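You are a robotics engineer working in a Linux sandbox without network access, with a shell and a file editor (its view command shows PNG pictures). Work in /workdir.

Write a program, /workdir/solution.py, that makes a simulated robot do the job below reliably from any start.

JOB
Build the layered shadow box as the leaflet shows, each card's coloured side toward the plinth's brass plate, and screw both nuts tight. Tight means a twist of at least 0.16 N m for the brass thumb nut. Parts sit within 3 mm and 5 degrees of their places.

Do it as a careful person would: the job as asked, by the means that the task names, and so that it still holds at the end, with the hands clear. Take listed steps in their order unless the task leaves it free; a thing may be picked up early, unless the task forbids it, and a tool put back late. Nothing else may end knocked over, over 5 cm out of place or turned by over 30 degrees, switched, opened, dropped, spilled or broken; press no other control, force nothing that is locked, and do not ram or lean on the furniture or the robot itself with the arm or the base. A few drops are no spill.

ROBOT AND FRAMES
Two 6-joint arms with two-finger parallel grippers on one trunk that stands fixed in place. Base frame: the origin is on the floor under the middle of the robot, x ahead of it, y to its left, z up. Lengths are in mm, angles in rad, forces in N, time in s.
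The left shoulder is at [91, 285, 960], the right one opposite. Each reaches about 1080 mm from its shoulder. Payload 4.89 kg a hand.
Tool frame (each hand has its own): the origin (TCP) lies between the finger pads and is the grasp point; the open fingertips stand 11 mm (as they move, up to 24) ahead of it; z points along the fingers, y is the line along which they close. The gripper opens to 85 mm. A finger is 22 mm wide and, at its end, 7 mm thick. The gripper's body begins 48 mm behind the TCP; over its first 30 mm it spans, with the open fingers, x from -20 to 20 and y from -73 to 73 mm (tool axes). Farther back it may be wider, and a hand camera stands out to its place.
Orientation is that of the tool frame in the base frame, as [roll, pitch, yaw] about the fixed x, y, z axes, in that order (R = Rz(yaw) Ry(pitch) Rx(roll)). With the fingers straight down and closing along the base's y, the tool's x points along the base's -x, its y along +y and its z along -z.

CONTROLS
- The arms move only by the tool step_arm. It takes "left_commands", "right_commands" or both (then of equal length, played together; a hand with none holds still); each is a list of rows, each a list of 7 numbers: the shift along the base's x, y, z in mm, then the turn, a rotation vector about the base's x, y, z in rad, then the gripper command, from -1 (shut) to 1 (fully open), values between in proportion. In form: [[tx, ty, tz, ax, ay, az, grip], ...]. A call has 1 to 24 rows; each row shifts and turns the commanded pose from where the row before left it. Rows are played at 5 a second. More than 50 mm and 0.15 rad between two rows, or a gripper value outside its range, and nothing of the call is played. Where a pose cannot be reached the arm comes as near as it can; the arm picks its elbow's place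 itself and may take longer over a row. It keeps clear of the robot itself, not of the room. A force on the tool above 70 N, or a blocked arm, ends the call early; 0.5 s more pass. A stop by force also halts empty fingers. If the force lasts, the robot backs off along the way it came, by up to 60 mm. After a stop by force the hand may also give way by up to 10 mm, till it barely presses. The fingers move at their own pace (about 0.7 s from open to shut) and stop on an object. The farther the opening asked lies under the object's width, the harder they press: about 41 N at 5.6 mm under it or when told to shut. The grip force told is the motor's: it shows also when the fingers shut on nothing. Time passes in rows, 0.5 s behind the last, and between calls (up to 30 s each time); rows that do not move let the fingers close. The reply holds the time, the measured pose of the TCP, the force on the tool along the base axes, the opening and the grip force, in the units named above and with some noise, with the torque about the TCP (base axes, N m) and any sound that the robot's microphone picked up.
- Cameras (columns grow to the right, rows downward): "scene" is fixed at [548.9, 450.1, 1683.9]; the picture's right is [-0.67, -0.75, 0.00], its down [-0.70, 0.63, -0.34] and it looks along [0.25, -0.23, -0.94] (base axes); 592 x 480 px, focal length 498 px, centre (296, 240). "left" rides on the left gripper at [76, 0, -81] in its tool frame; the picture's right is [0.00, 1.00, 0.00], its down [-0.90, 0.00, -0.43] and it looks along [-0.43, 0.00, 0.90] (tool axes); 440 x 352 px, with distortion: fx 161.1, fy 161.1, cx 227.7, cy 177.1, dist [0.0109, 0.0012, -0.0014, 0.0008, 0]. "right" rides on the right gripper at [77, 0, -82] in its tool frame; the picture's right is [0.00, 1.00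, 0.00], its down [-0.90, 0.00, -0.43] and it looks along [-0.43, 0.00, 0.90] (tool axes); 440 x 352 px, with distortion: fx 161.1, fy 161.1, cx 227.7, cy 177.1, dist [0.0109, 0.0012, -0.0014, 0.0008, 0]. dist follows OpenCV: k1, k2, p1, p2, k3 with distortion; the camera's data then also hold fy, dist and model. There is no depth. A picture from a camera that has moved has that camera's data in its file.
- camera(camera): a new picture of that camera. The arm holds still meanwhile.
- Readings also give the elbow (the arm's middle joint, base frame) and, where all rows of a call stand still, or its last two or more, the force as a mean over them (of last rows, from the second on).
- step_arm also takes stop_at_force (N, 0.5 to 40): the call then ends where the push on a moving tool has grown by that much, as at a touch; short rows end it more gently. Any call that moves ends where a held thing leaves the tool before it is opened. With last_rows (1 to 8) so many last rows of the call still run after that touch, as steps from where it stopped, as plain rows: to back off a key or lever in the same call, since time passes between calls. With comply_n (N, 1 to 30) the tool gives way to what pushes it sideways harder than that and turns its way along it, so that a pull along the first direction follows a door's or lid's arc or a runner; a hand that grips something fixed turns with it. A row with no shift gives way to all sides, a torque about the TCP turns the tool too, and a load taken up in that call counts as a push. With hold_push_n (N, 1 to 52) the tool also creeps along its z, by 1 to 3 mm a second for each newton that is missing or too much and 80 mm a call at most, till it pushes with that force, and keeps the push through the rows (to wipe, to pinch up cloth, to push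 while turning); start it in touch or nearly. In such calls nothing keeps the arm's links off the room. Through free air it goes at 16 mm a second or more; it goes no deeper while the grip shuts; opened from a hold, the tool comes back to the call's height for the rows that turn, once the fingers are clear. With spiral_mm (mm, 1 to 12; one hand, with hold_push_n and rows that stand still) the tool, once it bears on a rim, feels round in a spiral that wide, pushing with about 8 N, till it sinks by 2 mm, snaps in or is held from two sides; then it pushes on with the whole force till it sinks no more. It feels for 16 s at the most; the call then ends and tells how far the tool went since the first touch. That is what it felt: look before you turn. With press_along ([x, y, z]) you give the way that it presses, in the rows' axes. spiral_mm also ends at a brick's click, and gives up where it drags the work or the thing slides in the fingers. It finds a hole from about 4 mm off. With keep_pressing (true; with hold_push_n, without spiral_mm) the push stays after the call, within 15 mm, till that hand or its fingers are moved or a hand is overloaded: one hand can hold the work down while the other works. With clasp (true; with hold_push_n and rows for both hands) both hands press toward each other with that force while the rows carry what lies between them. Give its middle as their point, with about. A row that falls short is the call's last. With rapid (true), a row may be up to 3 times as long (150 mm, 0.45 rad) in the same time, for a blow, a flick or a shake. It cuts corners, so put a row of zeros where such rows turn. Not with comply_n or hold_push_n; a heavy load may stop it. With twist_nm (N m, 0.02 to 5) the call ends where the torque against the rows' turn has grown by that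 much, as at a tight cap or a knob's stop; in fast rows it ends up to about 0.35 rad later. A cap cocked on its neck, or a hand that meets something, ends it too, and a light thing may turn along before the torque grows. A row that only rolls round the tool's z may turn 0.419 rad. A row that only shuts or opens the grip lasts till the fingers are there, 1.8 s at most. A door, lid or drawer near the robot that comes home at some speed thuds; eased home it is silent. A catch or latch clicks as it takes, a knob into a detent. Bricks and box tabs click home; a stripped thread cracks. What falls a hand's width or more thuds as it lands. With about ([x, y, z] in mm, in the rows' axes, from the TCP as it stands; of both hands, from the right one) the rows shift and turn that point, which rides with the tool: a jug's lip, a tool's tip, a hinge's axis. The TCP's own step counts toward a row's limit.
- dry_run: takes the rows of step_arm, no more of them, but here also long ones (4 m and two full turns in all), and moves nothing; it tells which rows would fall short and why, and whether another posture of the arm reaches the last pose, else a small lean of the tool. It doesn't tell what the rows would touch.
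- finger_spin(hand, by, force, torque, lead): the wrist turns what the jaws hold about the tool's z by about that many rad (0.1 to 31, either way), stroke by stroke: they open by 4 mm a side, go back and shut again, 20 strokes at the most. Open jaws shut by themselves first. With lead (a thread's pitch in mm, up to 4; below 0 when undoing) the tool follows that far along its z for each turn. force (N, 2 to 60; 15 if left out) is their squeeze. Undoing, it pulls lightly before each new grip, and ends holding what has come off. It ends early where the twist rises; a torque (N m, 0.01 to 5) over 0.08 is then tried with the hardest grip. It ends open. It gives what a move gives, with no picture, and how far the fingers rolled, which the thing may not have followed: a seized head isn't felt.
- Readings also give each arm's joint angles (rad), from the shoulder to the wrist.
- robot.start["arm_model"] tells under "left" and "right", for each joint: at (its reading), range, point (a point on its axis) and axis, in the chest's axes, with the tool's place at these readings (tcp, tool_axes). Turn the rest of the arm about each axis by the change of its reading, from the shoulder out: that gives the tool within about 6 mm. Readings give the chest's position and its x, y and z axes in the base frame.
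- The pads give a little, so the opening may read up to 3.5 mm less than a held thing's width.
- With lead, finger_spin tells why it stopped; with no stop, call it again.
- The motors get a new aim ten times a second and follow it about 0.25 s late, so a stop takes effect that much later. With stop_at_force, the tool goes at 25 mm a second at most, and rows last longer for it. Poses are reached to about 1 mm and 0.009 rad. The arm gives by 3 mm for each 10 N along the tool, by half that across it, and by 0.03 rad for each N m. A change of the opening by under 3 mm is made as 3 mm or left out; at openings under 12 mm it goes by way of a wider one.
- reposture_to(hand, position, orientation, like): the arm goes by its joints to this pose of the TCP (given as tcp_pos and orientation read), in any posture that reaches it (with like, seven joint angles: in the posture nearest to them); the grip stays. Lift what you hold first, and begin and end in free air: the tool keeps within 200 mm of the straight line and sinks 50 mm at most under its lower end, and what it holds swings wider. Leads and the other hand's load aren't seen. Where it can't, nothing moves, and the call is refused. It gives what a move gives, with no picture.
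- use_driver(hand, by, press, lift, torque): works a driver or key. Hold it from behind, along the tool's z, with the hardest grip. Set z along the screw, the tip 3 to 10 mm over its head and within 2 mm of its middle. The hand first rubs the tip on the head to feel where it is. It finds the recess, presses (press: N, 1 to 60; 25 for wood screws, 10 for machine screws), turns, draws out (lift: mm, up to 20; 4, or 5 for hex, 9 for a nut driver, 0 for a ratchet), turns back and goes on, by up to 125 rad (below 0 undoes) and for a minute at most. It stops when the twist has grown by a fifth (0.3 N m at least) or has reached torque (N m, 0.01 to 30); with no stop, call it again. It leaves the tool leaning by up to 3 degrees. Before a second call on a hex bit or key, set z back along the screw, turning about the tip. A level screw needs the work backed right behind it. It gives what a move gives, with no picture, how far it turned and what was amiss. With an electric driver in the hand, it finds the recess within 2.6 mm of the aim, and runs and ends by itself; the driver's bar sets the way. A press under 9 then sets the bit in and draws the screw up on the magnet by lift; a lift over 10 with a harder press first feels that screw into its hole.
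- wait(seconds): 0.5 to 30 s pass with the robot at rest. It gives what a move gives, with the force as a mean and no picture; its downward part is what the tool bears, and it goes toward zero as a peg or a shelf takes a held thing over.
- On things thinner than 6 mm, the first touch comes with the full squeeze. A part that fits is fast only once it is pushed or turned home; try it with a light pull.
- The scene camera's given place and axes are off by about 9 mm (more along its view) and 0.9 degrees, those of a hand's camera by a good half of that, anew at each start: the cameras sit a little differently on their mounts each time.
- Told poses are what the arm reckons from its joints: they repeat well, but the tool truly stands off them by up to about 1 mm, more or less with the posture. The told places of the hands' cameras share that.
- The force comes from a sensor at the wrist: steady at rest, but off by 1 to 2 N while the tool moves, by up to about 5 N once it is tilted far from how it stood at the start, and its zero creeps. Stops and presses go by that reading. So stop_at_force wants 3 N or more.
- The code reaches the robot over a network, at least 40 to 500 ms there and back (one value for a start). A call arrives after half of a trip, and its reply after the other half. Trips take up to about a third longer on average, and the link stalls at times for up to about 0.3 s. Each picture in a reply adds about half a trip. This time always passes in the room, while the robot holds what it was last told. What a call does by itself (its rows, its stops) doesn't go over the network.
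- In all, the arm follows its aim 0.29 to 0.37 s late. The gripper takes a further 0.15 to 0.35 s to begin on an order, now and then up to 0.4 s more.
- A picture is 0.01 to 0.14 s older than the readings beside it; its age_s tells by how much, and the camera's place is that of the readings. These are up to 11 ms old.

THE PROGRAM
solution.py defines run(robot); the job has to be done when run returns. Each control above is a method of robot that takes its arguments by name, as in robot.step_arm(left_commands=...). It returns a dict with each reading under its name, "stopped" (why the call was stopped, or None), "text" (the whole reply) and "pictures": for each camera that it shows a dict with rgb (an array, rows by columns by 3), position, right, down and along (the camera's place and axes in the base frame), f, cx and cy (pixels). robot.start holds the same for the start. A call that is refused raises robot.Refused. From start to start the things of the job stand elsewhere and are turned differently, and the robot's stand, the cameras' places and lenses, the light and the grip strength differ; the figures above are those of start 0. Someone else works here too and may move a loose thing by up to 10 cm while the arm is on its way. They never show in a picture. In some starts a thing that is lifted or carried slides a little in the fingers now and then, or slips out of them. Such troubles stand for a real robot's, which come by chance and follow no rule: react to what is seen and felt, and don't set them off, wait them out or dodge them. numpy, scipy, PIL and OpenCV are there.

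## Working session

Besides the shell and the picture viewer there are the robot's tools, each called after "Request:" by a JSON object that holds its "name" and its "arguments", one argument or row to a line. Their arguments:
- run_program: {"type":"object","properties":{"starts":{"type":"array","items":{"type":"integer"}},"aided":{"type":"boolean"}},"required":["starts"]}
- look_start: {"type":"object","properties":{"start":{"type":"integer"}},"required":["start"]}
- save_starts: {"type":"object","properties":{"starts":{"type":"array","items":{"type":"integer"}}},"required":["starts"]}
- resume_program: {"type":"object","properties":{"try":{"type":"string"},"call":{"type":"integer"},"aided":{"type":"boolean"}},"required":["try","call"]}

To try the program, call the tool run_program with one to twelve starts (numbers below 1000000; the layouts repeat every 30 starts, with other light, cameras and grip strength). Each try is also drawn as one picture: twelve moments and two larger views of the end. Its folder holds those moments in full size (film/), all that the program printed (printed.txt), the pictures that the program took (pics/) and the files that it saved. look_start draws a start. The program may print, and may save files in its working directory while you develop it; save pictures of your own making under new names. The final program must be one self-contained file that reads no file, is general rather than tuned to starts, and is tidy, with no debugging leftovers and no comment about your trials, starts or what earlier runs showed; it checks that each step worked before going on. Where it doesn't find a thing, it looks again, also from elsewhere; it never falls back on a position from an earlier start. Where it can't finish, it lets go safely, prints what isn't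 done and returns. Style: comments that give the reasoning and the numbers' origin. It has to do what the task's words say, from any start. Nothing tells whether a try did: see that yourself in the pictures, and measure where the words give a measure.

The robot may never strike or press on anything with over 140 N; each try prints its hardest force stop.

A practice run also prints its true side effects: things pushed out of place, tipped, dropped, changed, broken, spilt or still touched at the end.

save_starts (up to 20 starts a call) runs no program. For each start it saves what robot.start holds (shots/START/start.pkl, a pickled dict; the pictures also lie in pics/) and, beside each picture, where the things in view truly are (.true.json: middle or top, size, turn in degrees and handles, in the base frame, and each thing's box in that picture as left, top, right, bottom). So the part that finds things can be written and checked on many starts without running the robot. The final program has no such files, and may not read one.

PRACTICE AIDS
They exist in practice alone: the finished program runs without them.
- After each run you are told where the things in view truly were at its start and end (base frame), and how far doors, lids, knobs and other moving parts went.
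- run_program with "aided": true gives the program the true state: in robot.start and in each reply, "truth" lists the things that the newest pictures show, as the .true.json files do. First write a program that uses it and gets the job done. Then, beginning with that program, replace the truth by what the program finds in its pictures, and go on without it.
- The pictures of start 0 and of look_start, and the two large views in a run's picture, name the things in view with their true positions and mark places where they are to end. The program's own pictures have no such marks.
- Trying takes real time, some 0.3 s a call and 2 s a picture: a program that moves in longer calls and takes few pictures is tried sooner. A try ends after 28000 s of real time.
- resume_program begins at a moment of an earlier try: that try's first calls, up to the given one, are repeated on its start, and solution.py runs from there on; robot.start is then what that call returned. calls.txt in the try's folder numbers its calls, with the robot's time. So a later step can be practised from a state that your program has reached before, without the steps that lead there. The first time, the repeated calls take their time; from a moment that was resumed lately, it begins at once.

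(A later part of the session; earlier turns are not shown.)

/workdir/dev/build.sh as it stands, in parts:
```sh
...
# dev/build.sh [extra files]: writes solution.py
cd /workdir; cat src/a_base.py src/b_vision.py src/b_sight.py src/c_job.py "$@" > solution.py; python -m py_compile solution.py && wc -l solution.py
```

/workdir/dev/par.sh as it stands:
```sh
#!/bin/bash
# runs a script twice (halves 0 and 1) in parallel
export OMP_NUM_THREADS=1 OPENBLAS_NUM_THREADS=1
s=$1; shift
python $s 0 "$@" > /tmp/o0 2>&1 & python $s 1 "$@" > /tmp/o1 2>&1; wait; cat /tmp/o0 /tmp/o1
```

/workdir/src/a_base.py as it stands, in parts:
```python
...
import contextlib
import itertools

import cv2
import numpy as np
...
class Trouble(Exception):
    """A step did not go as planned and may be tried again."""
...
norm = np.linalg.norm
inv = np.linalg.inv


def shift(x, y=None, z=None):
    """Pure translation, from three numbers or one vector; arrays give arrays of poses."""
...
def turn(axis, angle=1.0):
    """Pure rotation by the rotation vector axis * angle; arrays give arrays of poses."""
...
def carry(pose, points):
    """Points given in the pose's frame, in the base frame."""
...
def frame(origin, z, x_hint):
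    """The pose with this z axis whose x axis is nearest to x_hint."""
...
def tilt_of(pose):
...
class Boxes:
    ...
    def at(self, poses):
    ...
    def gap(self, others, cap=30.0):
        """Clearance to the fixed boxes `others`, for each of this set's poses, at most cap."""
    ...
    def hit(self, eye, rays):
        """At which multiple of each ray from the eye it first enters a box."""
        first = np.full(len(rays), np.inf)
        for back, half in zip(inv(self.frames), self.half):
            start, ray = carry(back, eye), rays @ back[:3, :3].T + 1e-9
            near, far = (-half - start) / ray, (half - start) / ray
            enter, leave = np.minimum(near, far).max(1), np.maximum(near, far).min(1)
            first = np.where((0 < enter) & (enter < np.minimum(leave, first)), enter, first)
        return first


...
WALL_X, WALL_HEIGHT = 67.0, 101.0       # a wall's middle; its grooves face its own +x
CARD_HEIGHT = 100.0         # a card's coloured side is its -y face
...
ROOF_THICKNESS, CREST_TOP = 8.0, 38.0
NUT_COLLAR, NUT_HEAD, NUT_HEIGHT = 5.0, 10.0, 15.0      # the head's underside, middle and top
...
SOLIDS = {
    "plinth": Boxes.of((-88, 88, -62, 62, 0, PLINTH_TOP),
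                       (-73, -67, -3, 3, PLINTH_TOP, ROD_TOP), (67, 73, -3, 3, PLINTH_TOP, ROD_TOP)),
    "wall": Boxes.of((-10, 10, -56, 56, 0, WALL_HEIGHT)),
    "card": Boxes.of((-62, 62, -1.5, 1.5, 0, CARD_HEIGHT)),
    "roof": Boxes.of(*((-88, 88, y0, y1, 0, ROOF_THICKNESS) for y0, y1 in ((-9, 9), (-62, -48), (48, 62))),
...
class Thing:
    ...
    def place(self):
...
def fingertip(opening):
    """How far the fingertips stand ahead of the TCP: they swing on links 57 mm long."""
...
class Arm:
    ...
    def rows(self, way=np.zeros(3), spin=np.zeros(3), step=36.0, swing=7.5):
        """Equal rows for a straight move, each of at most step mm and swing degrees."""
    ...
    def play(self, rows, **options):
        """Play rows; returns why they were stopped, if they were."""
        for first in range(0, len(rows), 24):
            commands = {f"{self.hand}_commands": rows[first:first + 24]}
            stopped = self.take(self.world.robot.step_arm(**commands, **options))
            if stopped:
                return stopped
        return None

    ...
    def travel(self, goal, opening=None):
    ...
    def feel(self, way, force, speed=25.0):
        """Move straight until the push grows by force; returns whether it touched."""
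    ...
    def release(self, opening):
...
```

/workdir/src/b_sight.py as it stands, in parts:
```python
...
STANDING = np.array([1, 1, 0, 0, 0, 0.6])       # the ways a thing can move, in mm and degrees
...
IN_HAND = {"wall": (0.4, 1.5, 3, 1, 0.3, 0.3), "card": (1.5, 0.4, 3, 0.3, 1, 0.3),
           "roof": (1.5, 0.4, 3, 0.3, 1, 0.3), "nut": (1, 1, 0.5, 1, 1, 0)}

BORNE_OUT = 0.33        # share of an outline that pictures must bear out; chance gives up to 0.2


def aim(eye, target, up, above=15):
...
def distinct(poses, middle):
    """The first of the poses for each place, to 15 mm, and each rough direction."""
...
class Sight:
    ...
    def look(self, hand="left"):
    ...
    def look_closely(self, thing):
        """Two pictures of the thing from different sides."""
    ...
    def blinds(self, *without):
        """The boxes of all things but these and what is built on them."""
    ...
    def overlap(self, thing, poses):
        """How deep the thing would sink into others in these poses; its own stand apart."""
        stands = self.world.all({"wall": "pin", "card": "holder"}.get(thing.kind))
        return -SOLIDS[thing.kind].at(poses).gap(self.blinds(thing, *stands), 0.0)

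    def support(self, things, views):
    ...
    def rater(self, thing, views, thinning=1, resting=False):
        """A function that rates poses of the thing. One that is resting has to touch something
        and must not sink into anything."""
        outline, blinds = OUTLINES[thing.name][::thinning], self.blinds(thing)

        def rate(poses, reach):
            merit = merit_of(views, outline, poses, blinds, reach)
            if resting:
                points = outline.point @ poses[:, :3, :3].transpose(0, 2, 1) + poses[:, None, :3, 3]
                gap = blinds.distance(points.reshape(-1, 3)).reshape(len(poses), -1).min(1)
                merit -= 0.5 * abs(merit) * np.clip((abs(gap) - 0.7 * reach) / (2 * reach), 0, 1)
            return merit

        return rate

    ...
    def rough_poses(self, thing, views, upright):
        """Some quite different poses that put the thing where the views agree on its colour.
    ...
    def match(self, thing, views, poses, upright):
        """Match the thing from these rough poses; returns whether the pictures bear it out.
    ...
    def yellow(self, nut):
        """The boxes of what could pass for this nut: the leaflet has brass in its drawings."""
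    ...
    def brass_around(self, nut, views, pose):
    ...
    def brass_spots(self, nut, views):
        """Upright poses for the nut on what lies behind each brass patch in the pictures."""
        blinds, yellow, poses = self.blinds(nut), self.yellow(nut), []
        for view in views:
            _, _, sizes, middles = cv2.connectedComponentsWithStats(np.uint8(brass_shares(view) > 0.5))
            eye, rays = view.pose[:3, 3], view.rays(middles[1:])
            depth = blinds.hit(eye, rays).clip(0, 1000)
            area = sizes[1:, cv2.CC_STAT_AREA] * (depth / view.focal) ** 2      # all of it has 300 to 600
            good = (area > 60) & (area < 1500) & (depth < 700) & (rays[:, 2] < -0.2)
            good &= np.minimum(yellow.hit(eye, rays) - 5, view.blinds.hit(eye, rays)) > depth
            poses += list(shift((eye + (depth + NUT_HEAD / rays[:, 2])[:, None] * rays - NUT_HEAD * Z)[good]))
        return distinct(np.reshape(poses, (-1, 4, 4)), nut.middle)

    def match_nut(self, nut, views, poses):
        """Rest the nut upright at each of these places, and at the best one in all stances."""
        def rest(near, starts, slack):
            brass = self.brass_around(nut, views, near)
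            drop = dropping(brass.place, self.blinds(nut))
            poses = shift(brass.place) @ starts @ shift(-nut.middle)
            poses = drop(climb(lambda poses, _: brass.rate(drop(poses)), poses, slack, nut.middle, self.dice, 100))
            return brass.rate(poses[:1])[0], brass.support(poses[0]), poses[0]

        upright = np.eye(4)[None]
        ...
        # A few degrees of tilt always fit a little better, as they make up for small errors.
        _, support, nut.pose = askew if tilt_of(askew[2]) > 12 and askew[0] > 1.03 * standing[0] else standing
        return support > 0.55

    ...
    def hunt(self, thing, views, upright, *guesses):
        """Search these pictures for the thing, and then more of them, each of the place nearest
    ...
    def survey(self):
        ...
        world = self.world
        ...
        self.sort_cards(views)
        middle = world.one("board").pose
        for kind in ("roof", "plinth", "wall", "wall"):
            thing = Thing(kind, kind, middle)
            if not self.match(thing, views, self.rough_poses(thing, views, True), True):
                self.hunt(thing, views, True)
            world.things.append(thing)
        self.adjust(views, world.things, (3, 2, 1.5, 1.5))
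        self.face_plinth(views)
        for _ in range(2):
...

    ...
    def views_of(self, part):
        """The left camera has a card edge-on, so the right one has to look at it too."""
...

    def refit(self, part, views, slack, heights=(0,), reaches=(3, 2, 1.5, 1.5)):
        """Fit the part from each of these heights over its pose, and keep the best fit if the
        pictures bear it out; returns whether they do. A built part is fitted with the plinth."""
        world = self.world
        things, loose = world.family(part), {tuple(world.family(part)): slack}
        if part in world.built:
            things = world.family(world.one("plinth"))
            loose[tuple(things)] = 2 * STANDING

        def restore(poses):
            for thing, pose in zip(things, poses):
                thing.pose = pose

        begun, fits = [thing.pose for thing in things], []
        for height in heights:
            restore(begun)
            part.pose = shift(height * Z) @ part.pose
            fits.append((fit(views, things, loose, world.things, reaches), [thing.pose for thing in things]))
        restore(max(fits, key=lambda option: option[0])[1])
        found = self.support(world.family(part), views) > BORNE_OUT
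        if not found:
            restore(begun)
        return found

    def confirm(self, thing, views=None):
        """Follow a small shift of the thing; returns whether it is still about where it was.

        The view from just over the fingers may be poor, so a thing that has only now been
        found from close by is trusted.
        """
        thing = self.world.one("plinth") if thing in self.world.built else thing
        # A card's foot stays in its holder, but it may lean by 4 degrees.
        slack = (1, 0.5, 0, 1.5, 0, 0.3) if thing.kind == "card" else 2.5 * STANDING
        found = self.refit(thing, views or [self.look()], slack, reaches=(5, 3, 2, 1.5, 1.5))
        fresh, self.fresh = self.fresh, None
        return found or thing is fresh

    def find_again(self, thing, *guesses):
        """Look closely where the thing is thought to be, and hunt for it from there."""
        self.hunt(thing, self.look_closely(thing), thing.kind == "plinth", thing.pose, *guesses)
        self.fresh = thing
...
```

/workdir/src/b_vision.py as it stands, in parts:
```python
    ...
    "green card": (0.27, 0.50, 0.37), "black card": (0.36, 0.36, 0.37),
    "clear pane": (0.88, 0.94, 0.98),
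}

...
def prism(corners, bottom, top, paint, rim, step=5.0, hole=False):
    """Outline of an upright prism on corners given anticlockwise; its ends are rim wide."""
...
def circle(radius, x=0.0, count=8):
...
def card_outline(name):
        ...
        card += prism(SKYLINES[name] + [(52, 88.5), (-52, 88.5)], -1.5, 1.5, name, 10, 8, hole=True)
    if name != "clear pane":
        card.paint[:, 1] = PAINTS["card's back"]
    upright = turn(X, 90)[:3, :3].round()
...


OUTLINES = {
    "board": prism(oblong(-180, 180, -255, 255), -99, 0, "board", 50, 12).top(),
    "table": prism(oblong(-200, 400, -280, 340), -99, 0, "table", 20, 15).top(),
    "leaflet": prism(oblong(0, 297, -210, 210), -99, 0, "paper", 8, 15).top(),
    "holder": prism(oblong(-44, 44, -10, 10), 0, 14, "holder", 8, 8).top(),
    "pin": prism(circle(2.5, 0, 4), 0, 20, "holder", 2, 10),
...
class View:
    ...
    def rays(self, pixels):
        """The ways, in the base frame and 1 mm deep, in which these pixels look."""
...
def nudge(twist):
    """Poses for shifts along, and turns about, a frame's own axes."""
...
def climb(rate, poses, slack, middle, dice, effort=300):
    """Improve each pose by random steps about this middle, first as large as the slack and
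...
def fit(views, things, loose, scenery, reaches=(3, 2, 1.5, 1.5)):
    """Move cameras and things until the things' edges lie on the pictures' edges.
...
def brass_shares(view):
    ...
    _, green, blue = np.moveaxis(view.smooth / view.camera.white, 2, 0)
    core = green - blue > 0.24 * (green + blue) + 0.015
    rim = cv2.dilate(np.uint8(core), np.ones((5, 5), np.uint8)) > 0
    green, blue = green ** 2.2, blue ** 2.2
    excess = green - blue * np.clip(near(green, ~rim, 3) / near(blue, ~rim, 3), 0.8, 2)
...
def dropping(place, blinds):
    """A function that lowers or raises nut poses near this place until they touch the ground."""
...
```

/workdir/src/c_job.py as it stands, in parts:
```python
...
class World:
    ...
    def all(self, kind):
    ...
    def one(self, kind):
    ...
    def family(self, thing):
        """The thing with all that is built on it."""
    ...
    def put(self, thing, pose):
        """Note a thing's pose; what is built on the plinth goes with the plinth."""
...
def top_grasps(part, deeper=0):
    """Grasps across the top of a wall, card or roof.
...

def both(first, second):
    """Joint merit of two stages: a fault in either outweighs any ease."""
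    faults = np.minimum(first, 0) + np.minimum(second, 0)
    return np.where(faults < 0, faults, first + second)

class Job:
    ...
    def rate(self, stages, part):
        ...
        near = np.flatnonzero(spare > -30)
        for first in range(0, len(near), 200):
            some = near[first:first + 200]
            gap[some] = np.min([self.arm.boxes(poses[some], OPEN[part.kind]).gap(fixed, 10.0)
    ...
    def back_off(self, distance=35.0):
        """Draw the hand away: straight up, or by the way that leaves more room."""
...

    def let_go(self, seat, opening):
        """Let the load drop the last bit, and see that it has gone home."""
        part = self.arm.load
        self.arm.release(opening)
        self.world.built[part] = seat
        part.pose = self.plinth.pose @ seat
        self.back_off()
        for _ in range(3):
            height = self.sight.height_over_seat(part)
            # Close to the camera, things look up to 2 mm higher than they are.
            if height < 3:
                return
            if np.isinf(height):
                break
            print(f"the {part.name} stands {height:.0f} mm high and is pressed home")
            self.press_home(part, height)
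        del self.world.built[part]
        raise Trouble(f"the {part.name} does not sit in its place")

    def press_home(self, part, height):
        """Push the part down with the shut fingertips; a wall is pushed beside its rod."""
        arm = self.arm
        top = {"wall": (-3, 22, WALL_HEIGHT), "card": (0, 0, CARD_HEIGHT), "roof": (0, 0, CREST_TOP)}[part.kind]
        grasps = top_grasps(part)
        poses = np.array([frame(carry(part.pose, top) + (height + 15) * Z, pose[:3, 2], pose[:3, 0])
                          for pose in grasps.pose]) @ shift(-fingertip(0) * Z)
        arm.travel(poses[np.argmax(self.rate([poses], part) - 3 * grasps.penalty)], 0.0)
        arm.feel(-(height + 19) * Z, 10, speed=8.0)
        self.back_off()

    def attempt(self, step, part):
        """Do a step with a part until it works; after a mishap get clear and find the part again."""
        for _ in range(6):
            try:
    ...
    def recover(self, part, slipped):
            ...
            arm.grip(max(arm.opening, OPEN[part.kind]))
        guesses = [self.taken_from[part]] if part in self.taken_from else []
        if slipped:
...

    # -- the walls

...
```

View /tmp/n4.png

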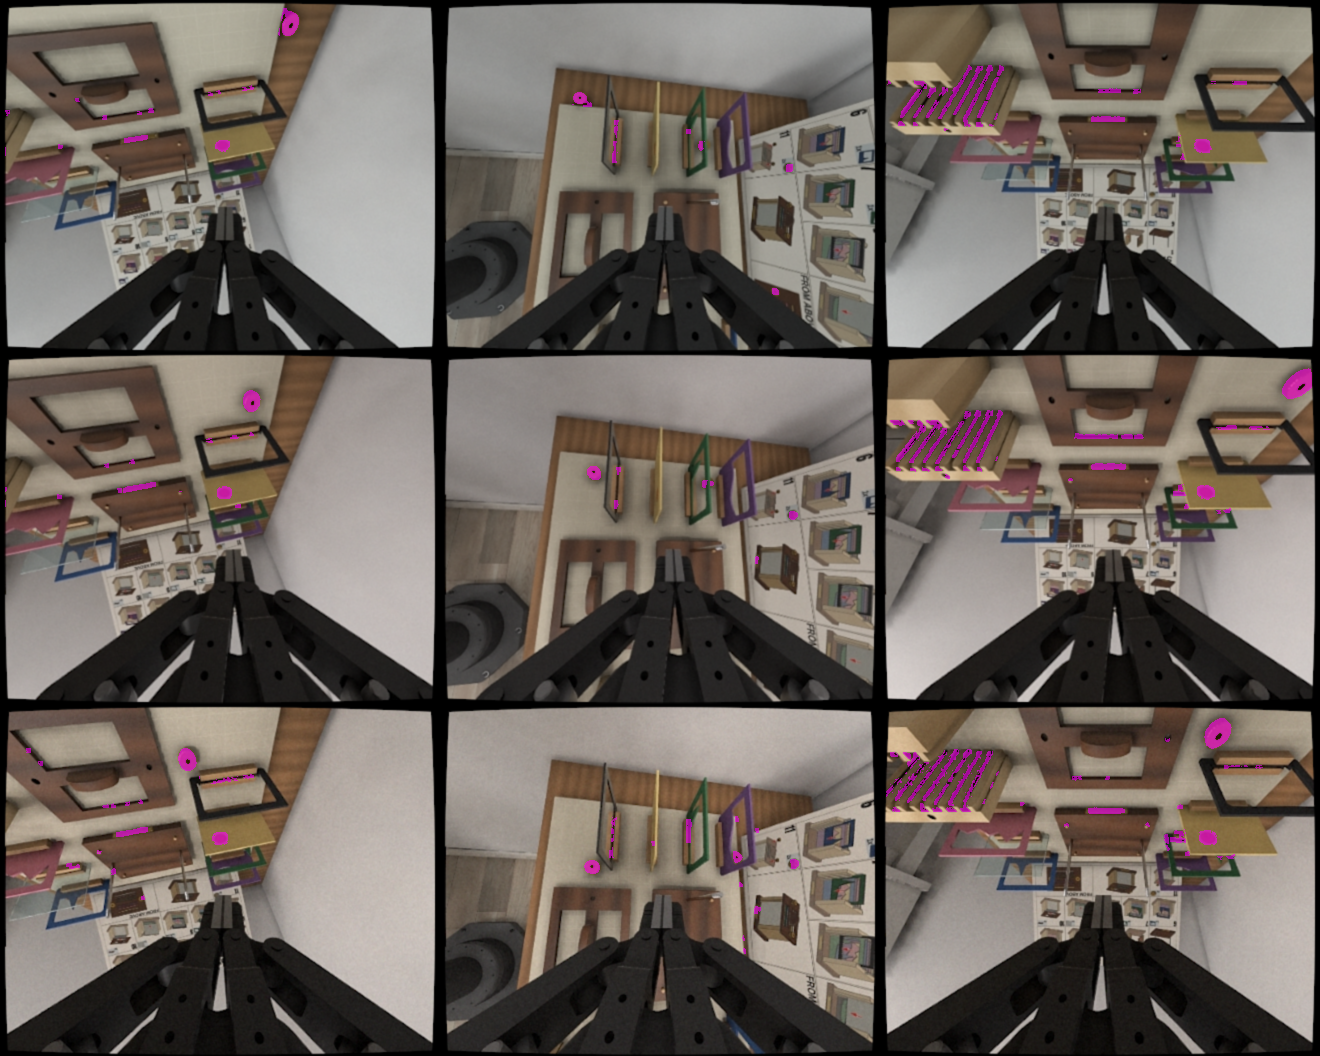

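```bash
cd /workdir; python - <<'E'
p='src/b_vision.py'; s=open(p).read()
s=s.replace('''    core = green - blue > 0.24 * (green + blue) + 0.015
    rim = cv2.dilate(np.uint8(core), np.ones((5, 5), np.uint8)) > 0
''','''    core = np.uint8(green - blue > 0.24 * (green + blue) + 0.015)
    core = cv2.morphologyEx(core, cv2.MORPH_OPEN, np.ones((3, 3)))      # dark seams look yellow too
    rim = cv2.dilate(core, np.ones((5, 5))) > 0
''')
open(p,'w').write(s)
p='src/b_sight.py'; s=open(p).read()
s=s.replace('''        blinds, yellow, poses = self.blinds(nut), self.yellow(nut), []
''','''        blinds, yellow, spots = self.blinds(nut), self.yellow(nut), [np.zeros((0, 4))]
''')
s=s.replace('''            poses += list(shift((eye + (depth + NUT_HEAD / rays[:, 2])[:, None] * rays - NUT_HEAD * Z)[good]))
        return distinct(np.reshape(poses, (-1, 4, 4)), nut.middle)
''','''            heads = eye + (depth + NUT_HEAD / rays[:, 2])[:, None] * rays
            spots.append(np.c_[heads - NUT_HEAD * Z, abs(area - 550)][good])
        spots = np.vstack(spots)
        return distinct(shift(spots[np.argsort(spots[:, 3]), :3]), nut.middle)
''')
s=s.replace('''        _, support, nut.pose = askew if tilt_of(askew[2]) > 12 and askew[0] > 1.03 * standing[0] else standing
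''','''        _, support, nut.pose = askew if tilt_of(askew[2]) > 12 and askew[0] > 1.03 * standing[0] else standing
''')
open(p,'w').write(s)
E
dev/par.sh /tmp/n2.py
```

```text
t0 4 True [634.19 559.11 740.  ] tilt 0 [-0.81  0.11 -0.    0.    0.    0.  ] [412.95   0.91 413.05   0.91   4.8 ] 2s
t0 2 True [813.29 421.65 765.02] tilt 108 [  0.52  -0.66   2.95 193.25 232.9  180.  ] [ 79.36   0.83  83.66   0.88 107.85] 1s
31 2 True [824.84 380.46 749.  ] tilt 0 [-0.16 -0.54 -0.    0.    0.    0.  ] [349.57   0.84 348.78   0.84   0.42] 2s
31 1 True [826.41 514.17 756.78] tilt 112 [  0.69  -4.36   0.99 -21.72   0.   -13.08] [139.72   0.76 162.71   0.78 112.28] 1s
38 5 True [607.06 395.66 745.74] tilt 49 [ 0.23 -0.92  0.47  2.46 -5.93  2.3 ] [246.5    0.89 261.25   0.92  49.04] 1s
38 4 True [745.3  539.43 759.06] tilt 73 [ 0.58 -3.4   2.93 27.69 47.41  0.  ] [ 94.86   0.87 103.83   0.91  73.37] 1s
43 4 True [685.63 548.74 749.  ] tilt 0 [-1.37 -0.26 -0.    0.    0.    0.  ] [735.61   0.9  731.88   0.9    1.14] 2s
43 2 True [622.63 533.09 749.  ] tilt 0 [-1.37 -0.91 -0.    0.    0.    0.  ] [291.71   0.88 289.5    0.87   7.52] 1s
48 3 True [677.2  481.54 749.  ] tilt 0 [-0.8   1.54 -0.    0.    0.    0.  ] [916.93   0.93 919.04   0.92   3.57] 1s
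48 2 True [631.36 517.65 757.61] tilt 118 [ -0.92  -2.62   0.94 -26.72  -0.    35.97] [311.05   0.8  342.02   0.79 117.8 ] 1s
51 2 True [688.62 379.98 749.  ] tilt 0 [-1.38  1.98 -0.    0.    0.    0.  ] [1007.65    0.86 1017.62    0.87    6.06] 1s
51 1 False [941.2  394.02 765.77] tilt 40 [-12.86 -11.27  14.43 -32.72  16.84   0.  ] [-25.93   0.     0.     0.    39.96] 1s
57 3 True [707.05 458.8  749.  ] tilt 0 [ 0.05  0.8  -0.    0.    0.    0.  ] [661.43   0.89 660.73   0.89   2.19] 1s
57 1 True [659.97 556.19 747.48] tilt 58 [ 1.46  0.51  0.24 -1.13 -6.7  -1.4 ] [148.25   0.76 221.88   0.88  57.74] 1s
t3 4 True [653.2 560.5 740. ] tilt 0 [-1.8  0.5 -0.   0.   0.   0. ] [604.32   0.91 604.17   0.92   1.73] 2s
t3 2 True [595.53 324.11 760.81] tilt 166 [ -1.06   0.41  -0.13 183.6  166.35 181.83] [269.75   0.88 283.81   0.9  166.22] 1s
37 4 True [646.46 524.66 740.  ] tilt 0 [-0.54  1.66 -0.    0.    0.    0.  ] [530.47   0.76 529.39   0.76   0.74] 2s
37 3 False [840.23 403.72 775.45] tilt 92 [-43.93 -40.01  16.15 189.94 236.4  180.  ] [-661.32    0.04    0.      0.     91.76] 2s
39 4 True [726.13 516.93 749.  ] tilt 0 [-0.87  0.93 -0.    0.    0.    0.  ] [1036.65    0.91 1036.31    0.91    0.15] 1s
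39 3 False [923.77 461.39 763.  ] tilt 0 [-24.23 -52.61  14.     0.     0.     0.  ] [ 0.    0.    0.    0.   91.76] 2s
47 5 True [611.78 317.02 749.  ] tilt 0 [-1.22 -0.98 -0.    0.    0.    0.  ] [406.18   0.86 410.23   0.88   6.  ] 1s
47 3 True [947.25 552.78 740.  ] tilt 0 [ 0.25 -0.22 -0.    0.    0.    0.  ] [110.9    0.72 113.64   0.76 167.44] 1s
49 2 True [681.3  505.66 749.  ] tilt 0 [-0.7   0.66 -0.    0.    0.    0.  ] [963.63   0.89 964.54   0.89   1.56] 1s
49 1 True [607.95 549.19 746.52] tilt 53 [-0.13  0.44 -0.08 -0.92 -3.79 -1.06] [193.42   0.75 284.17   0.9   52.81] 1s
54 6 True [603.55 448.54 742.22] tilt 22 [-0.21 -1.02  0.18  2.96  0.29  1.2 ] [305.4    0.82 327.57   0.87  21.93] 2s
54 5 True [789.99 552.33 740.  ] tilt 0 [-0.01  0.33 -0.    0.    0.    0.  ] [126.1    0.84 127.77   0.85  13.12] 2s
58 3 True [621.36 500.85 749.  ] tilt 0 [-1.64  0.85 -0.    0.    0.    0.  ] [364.55   0.88 364.17   0.88   3.66] 1s
58 2 True [953.07 308.96 749.  ] tilt 0 [ 0.07 -0.04 -0.    0.    0.    0.  ] [235.15   0.8  238.1    0.8   13.61] 1s
```

```bash
cd /workdir; grep -n "def dropping" -A20 src/b_vision.py; grep -n "def match_nut" -B2 -A22 src/b_sight.py; cat runs/013_start78/log.txt | head -20; cat dev/only_survey.py
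```

```text
417:def dropping(place, blinds):
418-    """A function that lowers or raises nut poses near this place until they touch the ground."""
419-    cells = np.indices((81, 81)).reshape(2, -1).T - 40
420-    ground = 200 - blinds.hit(place + np.c_[cells, np.full(len(cells), 200)], np.tile(-Z, (len(cells), 1)))
421-    ground = np.maximum(ground, -300).reshape(81, 81)
422-    skin = np.vstack([np.c_[circle(radius, count=20), np.full(20, height)] for radius, height in (
423-        (6, 0), (9, NUT_COLLAR), (12, NUT_COLLAR), (12, NUT_HEAD), (12, NUT_HEIGHT), (7, NUT_HEIGHT))])
424-
425-    def drop(poses):
426-        points = skin @ poses[:, :3, :3].transpose(0, 2, 1) + (poses[:, None, :3, 3] - place)
427-        index = np.clip(np.rint(points[..., :2]).astype(int) + 40, 0, 80)
428-        return shift(0, 0, (ground[index[..., 0], index[..., 1]] - points[..., 2]).max(1)) @ poses
429-
430-    return drop
241-        return distinct(shift(spots[np.argsort(spots[:, 3]), :3]), nut.middle)
242-
243:    def match_nut(self, nut, views, poses):
244-        """Rest the nut upright at each of these places, and at the best one in all stances."""
245-        def rest(near, starts, slack):
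246-            brass = self.brass_around(nut, views, near)
247-            drop = dropping(brass.place, self.blinds(nut))
248-            poses = shift(brass.place) @ starts @ shift(-nut.middle)
249-            poses = drop(climb(lambda poses, _: brass.rate(drop(poses)), poses, slack, nut.middle, self.dice, 100))
250-            return brass.rate(poses[:1])[0], brass.support(poses[0]), poses[0]
251-
252-        upright = np.eye(4)[None]
253-        options = [rest(pose, upright, 5 * STANDING) for pose in poses[:12]]
254-        near = max(options, key=lambda option: option[0])[2]
255-        stances = turn(Z, np.arange(0, 720, 50)) @ turn(Y, np.repeat((35, 90, 180), (7, 7, 1)))
256-        standing, askew = rest(near, upright, 2 * STANDING), rest(near, stances, np.array([3, 3, 3, 15, 15, 0]))
257-        self.last = standing[:2], askew[:2], tilt_of(askew[2])
258-        # A few degrees of tilt always fit a little better, as they make up for small errors.
259-        _, support, nut.pose = askew if tilt_of(askew[2]) > 12 and askew[0] > 1.03 * standing[0] else standing
260-        return support > 0.55
261-
262-    # -- searching
263-
264-    def hunt(self, thing, views, upright, *guesses):
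265-        """Search these pictures for the thing, and then more of them, each of the place nearest
t=27 #5 calibrate   sup 0.65 (25s)
t=27 #5 match True roof [888. 242. 768.] yaw -176.7 tilt 0.0 | err [194. -13.   0.] yaw -90.0 tilt 0 sup 0.60 (9s)
t=27 #5 match False plinth [870.5 240.7 819.5] yaw 3.8 tilt 0.0 | err [ 0.5 -1.3 -0.5] yaw -176.0 tilt 0 sup 0.70 (6s)
t=27 #5 match False plinth [870.5 240.7 819.5] yaw 3.8 tilt 0.0 | err [ 0.5 -1.3 -0.5] yaw -176.0 tilt 0 sup 0.70 (6s)
t=27 #5 match False plinth [870.5 240.7 819.5] yaw 3.8 tilt 0.0 | err [ 0.5 -1.3 -0.5] yaw -176.0 tilt 0 sup 0.70 (6s)
t=27 #5 match False plinth [870.5 240.7 819.5] yaw 3.8 tilt 0.0 | err [ 0.5 -1.3 -0.5] yaw -176.0 tilt 0 sup 0.70 (5s)
t=27 #5 match False plinth [870.5 240.7 819.5] yaw 3.8 tilt 0.0 | err [ 0.5 -1.3 -0.5] yaw -176.0 tilt 0 sup 0.70 (3s)
t=27 #5 match False plinth [870.5 240.7 819.5] yaw 3.8 tilt 0.0 | err [ 0.5 -1.3 -0.5] yaw -176.0 tilt 0 sup 0.70 (4s)
t=60 #6 match False plinth [870.6 240.7 819.5] yaw 3.8 tilt 0.0 | err [ 0.6 -1.3 -0.5] yaw -176.0 tilt 0 sup 0.71 (6s)
t=71 #7 match False plinth [870.3 240.8 819.5] yaw 3.9 tilt 0.0 | err [ 0.3 -1.2 -0.5] yaw -176.0 tilt 0 sup 0.68 (7s)
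t=88 #8 match False plinth [870.3 240.8 819.5] yaw 3.8 tilt 0.0 | err [ 0.3 -1.2 -0.5] yaw -176.0 tilt 0 sup 0.68 (7s)
t=88 #8 match False plinth [870.3 240.8 819.5] yaw 3.9 tilt 0.0 | err [ 0.3 -1.2 -0.5] yaw -176.0 tilt 0 sup 0.68 (5s)
t=117 #9 match False plinth [870.3 240.8 819.5] yaw 3.8 tilt 0.0 | err [ 0.3 -1.2 -0.5] yaw -176.0 tilt 0 sup 0.68 (6s)
PRINT Stopped, because the plinth is nowhere to be seen. Not fitted: all parts.
def run(robot):
    job = Job(robot); job.helper.travel(PARK)
    try: job.sight.survey()
    except (GiveUp, Trouble) as e: print('stopped', e)
    for t in job.world.things:
        if t.kind in ('plinth','wall','card','roof','nut'): log(_vs(t))
```

```bash
cd /workdir; grep -h -B3 -A2 press_home runs/013_*/log.txt | cut -c1-170 | head -40; python - <<'E'
p='src/b_vision.py'; s=open(p).read()
a=s.index('def dropping(')
s=s[:a]+'''class Ground:
    """The heights around a place, millimetre by millimetre, for resting a nut on them."""

    SKIN = np.vstack([np.c_[circle(radius, count=20), np.full(20, height)] for radius, height in (
        (6, 0), (9, NUT_COLLAR), (12, NUT_COLLAR), (12, NUT_HEAD), (12, NUT_HEIGHT), (7, NUT_HEIGHT))])

    def __init__(self, place, blinds):
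        above = place + np.c_[np.indices((81, 81)).reshape(2, -1).T - 40, np.full(81 * 81, 200)]
        self.place = place
        self.height = 200 - blinds.hit(above, 0 * above - Z).clip(0, 500).reshape(81, 81)

    def lift(self, poses):
        """How far the nut has to rise from each pose to just touch the ground."""
        points = self.SKIN @ poses[:, :3, :3].transpose(0, 2, 1) + (poses[:, None, :3, 3] - self.place)
        index = np.clip(np.rint(points[..., :2]).astype(int) + 40, 0, 80)
        return (self.height[index[..., 0], index[..., 1]] - points[..., 2]).max(1)

    def rest(self, poses):
        return shift(0, 0, self.lift(poses)) @ poses

    def wobble(self, poses):
        """From 0 to 1, how readily the nut would sink by tipping about its centre of mass."""
        tips = shift(9.2 * Z) @ turn(np.array([X, Y, -X, -Y]), 5) @ shift(-9.2 * Z)
        return np.clip(np.max([self.lift(poses) - self.lift(poses @ tip) for tip in tips], axis=0) / 0.3, 0, 1)
'''
s=s.replace('''    "clear pane": (0.88, 0.94, 0.98),
''','''    "clear pane": (0.88, 0.94, 0.98), "sun": (1.15, 0.62, 0.28),
''')
s=s.replace('''    if name != "clear pane":
        card.paint''','''    if name == "yellow card":       # only its painted sun tells top from bottom
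        sun = prism(circle(11, 30, 12) + (0, 71), 0, 1.5, "sun", 11).top()
        sun.normal[:, 1], sun.span[:, 1] = sun.normal[:, 0], sun.span[:, 0]
        card += sun
    if name != "clear pane":
        card.paint''')
open(p,'w').write(s)

p='src/b_sight.py'; s=open(p).read()
a=s.index('    def match_nut('); b=s.index('    # -- searching')
s=s[:a]+'''    def match_nut(self, nut, views, poses):
        """Rest the nut upright at each of these places, and at the best one in all stances."""
        def rest(near, stances, slack):
            brass = self.brass_around(nut, views, near)
            ground = Ground(brass.place, self.blinds(nut))

            def rate(poses, _=None):
                merit = brass.rate(ground.rest(poses))
                return merit - abs(merit) * (0.1 * ground.wobble(poses) + 0.03 * (1 - poses[:, 2, 2]))

            poses = shift(brass.place) @ stances @ shift(-nut.middle)
            best = ground.rest(climb(rate, poses, slack, nut.middle, self.dice, 100)[:1])
            return rate(best)[0], brass.support(best[0]), best[0]

        upright = np.eye(4)[None]
        near = max((rest(pose, upright, 5 * STANDING) for pose in poses[:12]), key=first)[2]
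        # On level ground it can also lean on its collar, lie on its side or lie on its head.
        stances = turn(Z, np.arange(0, 850, 45)[:17]) @ turn(Y, np.repeat((40, 90, 180), (8, 8, 1)))
        standing, askew = rest(near, upright, 2 * STANDING), rest(near, stances, np.array([3, 3, 3, 15, 15, 0]))
        self.last = standing[:2], askew[:2], tilt_of(askew[2])
        # A little tilt always fits a little better, as it makes up for small errors.
        _, support, nut.pose = askew if tilt_of(askew[2]) > 12 and askew[0] > 1.02 * standing[0] else standing
        return support > BRASS_BORNE_OUT

'''+s[b:]
s=s.replace('''BORNE_OUT = 0.33        # share of an outline that pictures must bear out; chance gives up to 0.2
''','''BORNE_OUT = 0.33        # share of an outline that pictures must bear out; chance gives up to 0.2
BRASS_BORNE_OUT = 0.6   # the same for a nut's patch of brass, where a good match gives 0.9
''')
s=s.replace('''        """How deep the thing would sink into others in these poses; its own stand apart."""
        stands = self.world.all({"wall": "pin", "card": "holder"}.get(thing.kind))
        return -SOLIDS[thing.kind].at(poses).gap(self.blinds(thing, *stands), 0.0)
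''','''        """How deep the thing would sink into others in these poses; a pin may be in a wall's hole."""
        return -SOLIDS[thing.kind].at(poses).gap(self.blinds(thing, *self.world.all("pin")), 0.0)
''')
s=s.replace('''                merit -= 0.5 * abs(merit) * np.clip((abs(gap) - 0.7 * reach) / (2 * reach), 0, 1)
''','''                loss = 0.5 * np.clip((abs(gap) - 0.7 * reach) / (2 * reach), 0, 1)
                merit -= abs(merit) * (loss + 0.04 * (1 - poses[:, 2, 2]))
''')
s=s.replace('''        """A function that rates poses of the thing. One that is resting has to touch something
        and must not sink into anything."""''','''        """A function that rates poses of the thing. One that is resting has to touch something,
        must not sink into anything, and is more likely upright than not."""''')
s=s.replace('''        middle = world.one("board").pose
        for kind in ("roof", "plinth", "wall", "wall"):
            thing = Thing(kind, kind, middle)
            if not self.match(thing, views, self.rough_poses(thing, views, True), True):
                self.hunt(thing, views, True)
            world.things.append(thing)
''','''        known, middle, options = world.things, world.one("board").pose, []
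        # The plinth and the roof can pass for each other, so either is tried first.
        for kinds in itertools.permutations(("plinth", "roof")):
            world.things = list(known)
            for thing in (Thing(kind, kind, middle) for kind in kinds):
                if self.match(thing, views, self.rough_poses(thing, views, True), True):
                    world.things.append(thing)
            options.append((sum(self.support([thing], views) for thing in world.things[len(known):]),
                            world.things))
        world.things = max(options, key=first)[1]
        for kind in [kind for kind in ("plinth", "roof") if not world.all(kind)] + ["wall", "wall"]:
            thing = Thing(kind, kind, middle)
            if not self.match(thing, views, self.rough_poses(thing, views, True), True):
                self.hunt(thing, views, True)
            world.things.append(thing)
''')
a=s.index('    def refit(')
s=s[:a]+'''    def refit(self, part, views, slack, heights=(0,), reaches=(3, 2, 1.5, 1.5)):
        """Fit the part from each of these heights over its pose, and keep the best fit if the
        pictures bear it out; returns whether they do. A built part is fitted with the plinth."""
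        world, starts = self.world, shift(0, 0, np.array(heights)) @ part.pose
        if part.kind == "nut":
            brass = self.brass_around(part, views, starts[len(starts) // 2])
            best = climb(brass.rate, starts, np.array(slack), part.middle, self.dice)[0]
            found = brass.support(best) > BRASS_BORNE_OUT
            part.pose = best if found else part.pose
            return found
        things, loose = world.family(part), {tuple(world.family(part)): slack}
        if part in world.built:
            things = world.family(world.one("plinth"))
            loose[tuple(things)] = 2 * STANDING

        def restore(poses):
            for thing, pose in zip(things, poses):
                thing.pose = pose

        begun, fits = [thing.pose for thing in things], []
        for start in starts:
            restore(begun)
            part.pose = start
            fit(views, things, loose, world.things, reaches)
            # The cards' tops look alike, so a match farther off has to be clearly better.
            support, moved = self.support(world.family(part), views), norm(part.place - starts[0, :3, 3])
            fits.append((support - 0.003 * moved, support, [thing.pose for thing in things]))
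        _, support, poses = max(fits, key=first)
        restore(poses if support > BORNE_OUT else begun)
        return support > BORNE_OUT

    def has_rival(self, thing, views):
        """Whether a pose farther off fits clearly better. A thing that has been pushed along
        its own edges still matches in part."""
        rate = self.rater(thing, views, 1 + len(OUTLINES[thing.name].point) // 100)
        starts = thing.pose @ nudge(self.dice.uniform(-50, 50, (600, 6)) * (1, 1, 0, 0, 0, 0.2)
                                    * (self.dice.random((600, 6)) < 0.6))
        rival = climb(rate, starts[np.argsort(-rate(starts, 4.0))[:8]], 4 * STANDING, thing.middle, self.dice)[0]
        theirs, ours = rate(np.array([rival, thing.pose]), 2.0)
        return norm(rival[:3, 3] - thing.place) > 5 and theirs > 1.25 * max(ours, 0) + 3

    def still_there(self, thing, views):
        """Follow a small shift of the thing; returns whether it is about where it was."""
        # A card's foot stays in its holder, but it may lean by 4 degrees.
        slack = (1, 0.5, 0, 1.5, 0, 0.3) if thing.kind == "card" else 2.5 * STANDING
        return (self.refit(thing, views, slack, reaches=(5, 3, 2, 1.5, 1.5))
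                and not (thing.kind in ("plinth", "roof") and self.has_rival(thing, views)))

    def confirm(self, thing):
        """Look once more before the fingers go down; returns whether they may.

        The view from just over the fingers may be poor. So a thing that has only now been found
        from close by is trusted, and so is a card, seen edge-on: the fingers will feel if it is gone.
        """
        thing = self.world.one("plinth") if thing in self.world.built else thing
        fresh, self.fresh = self.fresh, None
        return self.still_there(thing, [self.look()]) or thing is fresh or thing.kind == "card"

    def find_again(self, thing, *guesses):
        """Look closely at each of the poses that the thing may have, and failing that hunt for it."""
        views, self.fresh = [], thing
        for pose in guesses or [thing.pose]:
            self.world.put(thing, pose)
            close = self.look_closely(thing)
            views += close
            loose_nut = thing.kind == "nut" and thing not in self.world.built
            if self.match_nut(thing, close, pose[None]) if loose_nut else self.still_there(thing, close):
                return
        self.hunt(thing, views, thing.kind == "plinth", *guesses)

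    def check_load(self):
        """See where the plinth stands, and how far the load has slid in the fingers."""
        arm, plinth = self.world.left, self.world.one("plinth")
        load, views = arm.load, self.views_of(arm.load)
        if not self.still_there(plinth, views):
            self.find_again(plinth)
        elif self.refit(load, views, IN_HAND[load.kind], range(0, -4 if load.kind == "nut" else -20, -4)):
            arm.hold = inv(arm.pose) @ load.pose

    def height_over_seat(self, part):
        """How high a built part looks to stand over its seat, or infinity if it is not seen there."""
        world, plinth = self.world, self.world.one("plinth")
        if part.kind == "nut":      # its height does not show from straight above
            views = self.look_closely(part)
            if not self.still_there(plinth, views):
                self.find_again(plinth)
                views = self.look_closely(part)
            found = self.refit(part, views, (0.5, 0.5, 2, 0, 0, 0), range(0, 15, 3))
        else:
            found = self.refit(part, self.views_of(part), (0.5, 0.5, 3, 0.7, 0.7, 0.3), range(0, 25, 5))
        height = part.place[2] - (plinth.pose @ world.built[part])[2, 3]
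        world.put(plinth, plinth.pose)
        return height if found else np.inf
'''
s=s.replace('key=lambda option: option[0]','key=first')
open(p,'w').write(s)

p='src/a_base.py'; s=open(p).read()
s=s.replace('''inv = np.linalg.inv
''','''inv = np.linalg.inv
first = operator.itemgetter(0)             # options are tuples that begin with their merit
''').replace('import itertools\n','import itertools\nimport operator\n')
s=s.replace('''        first = np.full(len(rays), np.inf)''','''        least = np.full(len(rays), np.inf)''').replace('''            first = np.where((0 < enter) & (enter < np.minimum(leave, first)), enter, first)
        return first''','''            least = np.where((0 < enter) & (enter < np.minimum(leave, least)), enter, least)
        return least''')
s=s.replace('''        for first in range(0, len(rows), 24):
            commands = {f"{self.hand}_commands": rows[first:first + 24]}''','''        for k in range(0, len(rows), 24):
            commands = {f"{self.hand}_commands": rows[k:k + 24]}''')
open(p,'w').write(s)

p='src/c_job.py'; s=open(p).read()
s=s.replace('key=lambda option: option[0]','key=first')
s=s.replace('''        for first in range(0, len(near), 200):
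            some = near[first:first + 200]''','''        for k in range(0, len(near), 200):
            some = near[k:k + 200]''')
s=s.replace('''def both(first, second):
    """Joint merit of two stages: a fault in either outweighs any ease."""
    faults = np.minimum(first, 0) + np.minimum(second, 0)
    return np.where(faults < 0, faults, first + second)''','''def both(one, other):
    """Joint merit of two stages: a fault in either outweighs any ease."""
    faults = np.minimum(one, 0) + np.minimum(other, 0)
    return np.where(faults < 0, faults, one + other)''')
a=s.index('    def let_go('); b=s.index('    def attempt(')
s=s[:a]+'''    def let_go(self, seat, opening):
        """Let the load drop the last bit, and see or else feel that it has gone home."""
        part = self.arm.load
        self.arm.release(opening)
        self.world.built[part] = seat
        part.pose = self.plinth.pose @ seat
        self.back_off()
        # Close to the camera, things look up to 2 mm higher than they are.
        if self.sight.height_over_seat(part) < 3:
            return
        height = self.press_home(part)
        if abs(height) > 2.5:
            del self.world.built[part]
            part.pose = shift(max(height, 0) * Z) @ part.pose
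            raise Trouble(f"the {part.name} does not sit in its place")

    def press_home(self, part):
        """Push the part down with the shut fingertips; returns how high they felt it stand.
        A wall is pushed beside its rod. No part is let go more than 20 mm over its seat."""
        arm, grasps = self.arm, top_grasps(part)
        top = carry(part.pose, {"wall": (-3, 22, WALL_HEIGHT), "card": (0, 0, CARD_HEIGHT),
                                "roof": (0, 0, CREST_TOP)}[part.kind])
        poses = np.array([frame(top, pose[:3, 2], pose[:3, 0]) for pose in grasps.pose])
        corners = shift(11 * np.sign(poses[:, 2, 0].round(1)), 0, -fingertip(0))    # the lower one touches
        poses = poses @ corners
        best = np.argmax(self.rate([shift(up * Z) @ poses for up in (8, 28)], part) - 3 * grasps.penalty)
        arm.travel(shift(28 * Z) @ poses[best], 0.0)
        arm.feel(-34 * Z, 7, speed=8.0)
        height = (arm.pose @ inv(corners[best]))[2, 3] - top[2]
        self.back_off()
        return height

'''+s[b:]
a=s.index('        guesses = [self.taken_from[part]]'); b=s.index('    # -- the walls')
s=s[:a]+'''        guesses = [part.pose]
        if slipped:
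            # It has fallen straight down, or back into the holder that it had hardly left.
            below = shift((world.one("board").place[2] - part.place[2]) * Z) @ part.pose
            home = self.taken_from[part]
            guesses = [home if norm(below[:3, 3] - home[:3, 3]) < 15 else below]
            part.pose = guesses[0]
        self.back_off()
        self.sight.find_again(*([self.plinth] if part in world.built else [part, *guesses]))

'''+s[b:]
open(p,'w').write(s)
E
dev/par.sh /tmp/n2.py | cut -c1-150
```

```text
t=443 #46 check_load  purple card [889.  304.7 936. ] yaw -87.8 tilt 0.2 | err [-0.   0.7 -0. ] yaw -88.0 tilt 0 sup 0.72 (3s)
t=460 #48 height_over_seat 9.9 purple card [889.  304.5 819. ] yaw -88.3 tilt 0.0 | err [0.  0.5 0. ] yaw -88.0 tilt 0 sup 0.49 (3s)
PRINT the purple card stands 10 mm high and is pressed home
t=471 #48 press_home  purple card [889.  304.5 819. ] yaw -88.3 tilt 0.0 | err [0.  0.5 0. ] yaw -88.0 tilt 0 sup 0.00 (13s)
t=471 #50 height_over_seat 1.0 purple card [888.9 304.5 819. ] yaw -88.2 tilt 0.0 | err [-0.1  0.5  0. ] yaw -88.0 tilt 0 sup 0.69 (3s)
t=476 #51 confirm True blue card [979.7 123.6 799. ] yaw -90.1 tilt 0.2 | err [-0.3  0.6 -0. ] yaw -90.0 tilt 0 sup 0.82 (1s)
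--
t=530 #58 check_load  green card [860.8 303.9 936.4] yaw -88.2 tilt 0.5 | err [-0.2 -0.1  0.4] yaw -88.0 tilt 0 sup 0.47 (3s)
t=548 #60 height_over_seat 10.6 green card [861.  303.4 819. ] yaw -88.2 tilt 0.0 | err [ 0.  -0.6  0. ] yaw -88.0 tilt 0 sup 0.34 (3s)
PRINT the green card stands 11 mm high and is pressed home
t=559 #60 press_home  green card [861.  303.4 819. ] yaw -88.2 tilt 0.0 | err [ 0.  -0.6  0. ] yaw -88.0 tilt 0 sup 0.00 (15s)
t=559 #62 height_over_seat 10.8 green card [860.9 303.6 819. ] yaw -88.2 tilt 0.0 | err [-0.1 -0.4  0. ] yaw -88.0 tilt 0 sup 0.33 (3s)
PRINT the green card stands 11 mm high and is pressed home
t=570 #62 press_home  green card [860.9 303.6 819. ] yaw -88.2 tilt 0.0 | err [-0.1 -0.4  0. ] yaw -88.0 tilt 0 sup 0.00 (15s)
t=570 #64 height_over_seat 12.9 green card [861.1 303.8 819. ] yaw -88.2 tilt 0.0 | err [ 0.1 -0.2  0. ] yaw -88.0 tilt 0 sup 0.35 (3s)
PRINT the green card stands 13 mm high and is pressed home
t=582 #64 press_home  green card [861.1 303.8 819. ] yaw -88.2 tilt 0.0 | err [ 0.1 -0.2  0. ] yaw -88.0 tilt 0 sup 0.00 (14s)
PRINT Trying again, because the green card does not sit in its place.
t=592 #66 match True green card [861.1 303.9 818.3] yaw -88.1 tilt 0.5 | err [ 0.1 -0.1 -0.7] yaw -88.0 tilt 0 sup 0.61 (3s)
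t0 4 True [634.19 559.11 740.  ] tilt 0 [-0.81  0.11 -0.    0.    0.    0.  ] [412.95   0.91 411.91   0.91   1.56] 2s
t0 2 True [815.92 419.12 752.82] tilt 40 [ 0.22  0.46  1.47 -7.66 36.08  0.  ] [78.94  0.84 81.31  0.9  40.07] 1s
31 2 True [824.84 380.46 749.  ] tilt 0 [-0.16 -0.54 -0.    0.    0.    0.  ] [349.57   0.84 347.31   0.83   2.1 ] 1s
31 1 True [833.69 529.88 749.26] tilt 68 [  0.88  -5.56   1.   201.39 180.   207.56] [138.63   0.76 144.99   0.75  68.07] 1s
38 5 True [606.47 395.35 745.07] tilt 44 [ 0.21 -1.01  0.41  1.5  -1.19  1.4 ] [237.11   0.86 257.34   0.9   44.23] 2s
38 4 True [747.74 532.89 752.8 ] tilt 40 [  0.09  -1.62   1.49 -19.99  30.68   0.  ] [ 94.45   0.87 102.05   0.89  39.73] 1s
43 4 True [685.63 548.74 749.  ] tilt 0 [-1.37 -0.26 -0.    0.    0.    0.  ] [735.61   0.9  732.67   0.9    1.25] 2s
43 2 True [622.59 533.38 749.  ] tilt 0 [-1.41 -0.62 -0.    0.    0.    0.  ] [292.07   0.87 289.95   0.86   3.16] 1s
48 3 True [677.2  481.54 749.  ] tilt 0 [-0.8   1.54 -0.    0.    0.    0.  ] [916.93   0.93 919.23   0.93   2.17] 1s
48 2 True [625.1  525.87 740.  ] tilt 0 [-0.9  -0.63 -2.   57.3   0.    0.  ] [309.71   0.8  310.66   0.8   70.69] 1s
51 2 True [688.62 379.98 749.  ] tilt 0 [-1.38  1.98 -0.    0.    0.    0.  ] [1007.65    0.86  920.47    0.87   12.5 ] 1s
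51 1 False [932.55 382.31 850.97] tilt 45 [-18.75 -24.44  99.   -24.36  32.63   0.  ] [-12.39   0.     0.     0.    45.29] 1s
57 3 True [707.05 458.8  749.  ] tilt 0 [ 0.05  0.8  -0.    0.    0.    0.  ] [661.43   0.89 610.39   0.89  32.54] 1s
57 1 True [659.45 555.05 747.19] tilt 55 [ 1.21 -0.37  0.33 -2.08 -4.07 -2.56] [134.33   0.77 218.08   0.88  55.15] 1s
t3 4 True [653.2 560.5 740. ] tilt 0 [-1.8  0.5 -0.   0.   0.   0. ] [604.32   0.91 603.27   0.91   1.62] 2s
t3 2 True [600.05 321.4  741.79] tilt 18 [-1.13  0.33  0.1  -9.86 12.97 -5.02] [269.6    0.88 280.79   0.9   17.55] 1s
37 4 True [646.46 524.66 740.  ] tilt 0 [-0.54  1.66 -0.    0.    0.    0.  ] [530.47   0.76 528.09   0.76   1.22] 2s
37 3 False [835.94 411.68 770.14] tilt 73 [-49.33 -26.37  14.02 -22.62  49.98   0.  ] [-665.33    0.04    0.      0.     73.24] 2s
39 4 True [726.13 516.93 749.  ] tilt 0 [-0.87  0.93 -0.    0.    0.    0.  ] [1036.65    0.91 1036.11    0.91    1.01] 2s
39 3 False [886.47 468.87 770.14] tilt 73 [-52.8  -41.19  14.02 -22.62  49.98   0.  ] [-750.74    0.      0.      0.     73.24] 2s
47 5 True [611.78 317.02 749.  ] tilt 0 [-1.22 -0.98 -0.    0.    0.    0.  ] [406.18   0.86 407.27   0.86   1.61] 2s
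47 3 True [946.9  552.93 740.  ] tilt 0 [-0.1  -0.07 -0.    0.    0.    0.  ] [109.57   0.71 109.18   0.71   1.38] 1s
49 2 True [681.3  505.66 749.  ] tilt 0 [-0.7   0.66 -0.    0.    0.    0.  ] [963.63   0.89 887.57   0.88  31.09] 1s
49 1 True [607.71 549.13 746.05] tilt 50 [-0.09  0.48 -0.21 -1.33 -1.33 -1.53] [181.9    0.73 279.15   0.89  50.36] 1s
54 6 True [603.57 448.85 742.22] tilt 22 [-0.1  -1.07  0.19  4.9   0.77  1.98] [303.16   0.83 322.58   0.87  21.85] 2s
54 5 True [790.34 552.   740.  ] tilt 0 [ 0.34  0.   -0.    0.    0.    0.  ] [126.88   0.83 125.92   0.82   0.8 ] 2s
58 3 True [621.36 500.85 749.  ] tilt 0 [-1.64  0.85 -0.    0.    0.    0.  ] [364.55   0.88 359.98   0.87   1.71] 1s
58 2 True [952.68 308.83 749.  ] tilt 0 [-0.32 -0.17 -0.    0.    0.    0.  ] [232.94   0.8  231.65   0.79   1.11] 1s
```

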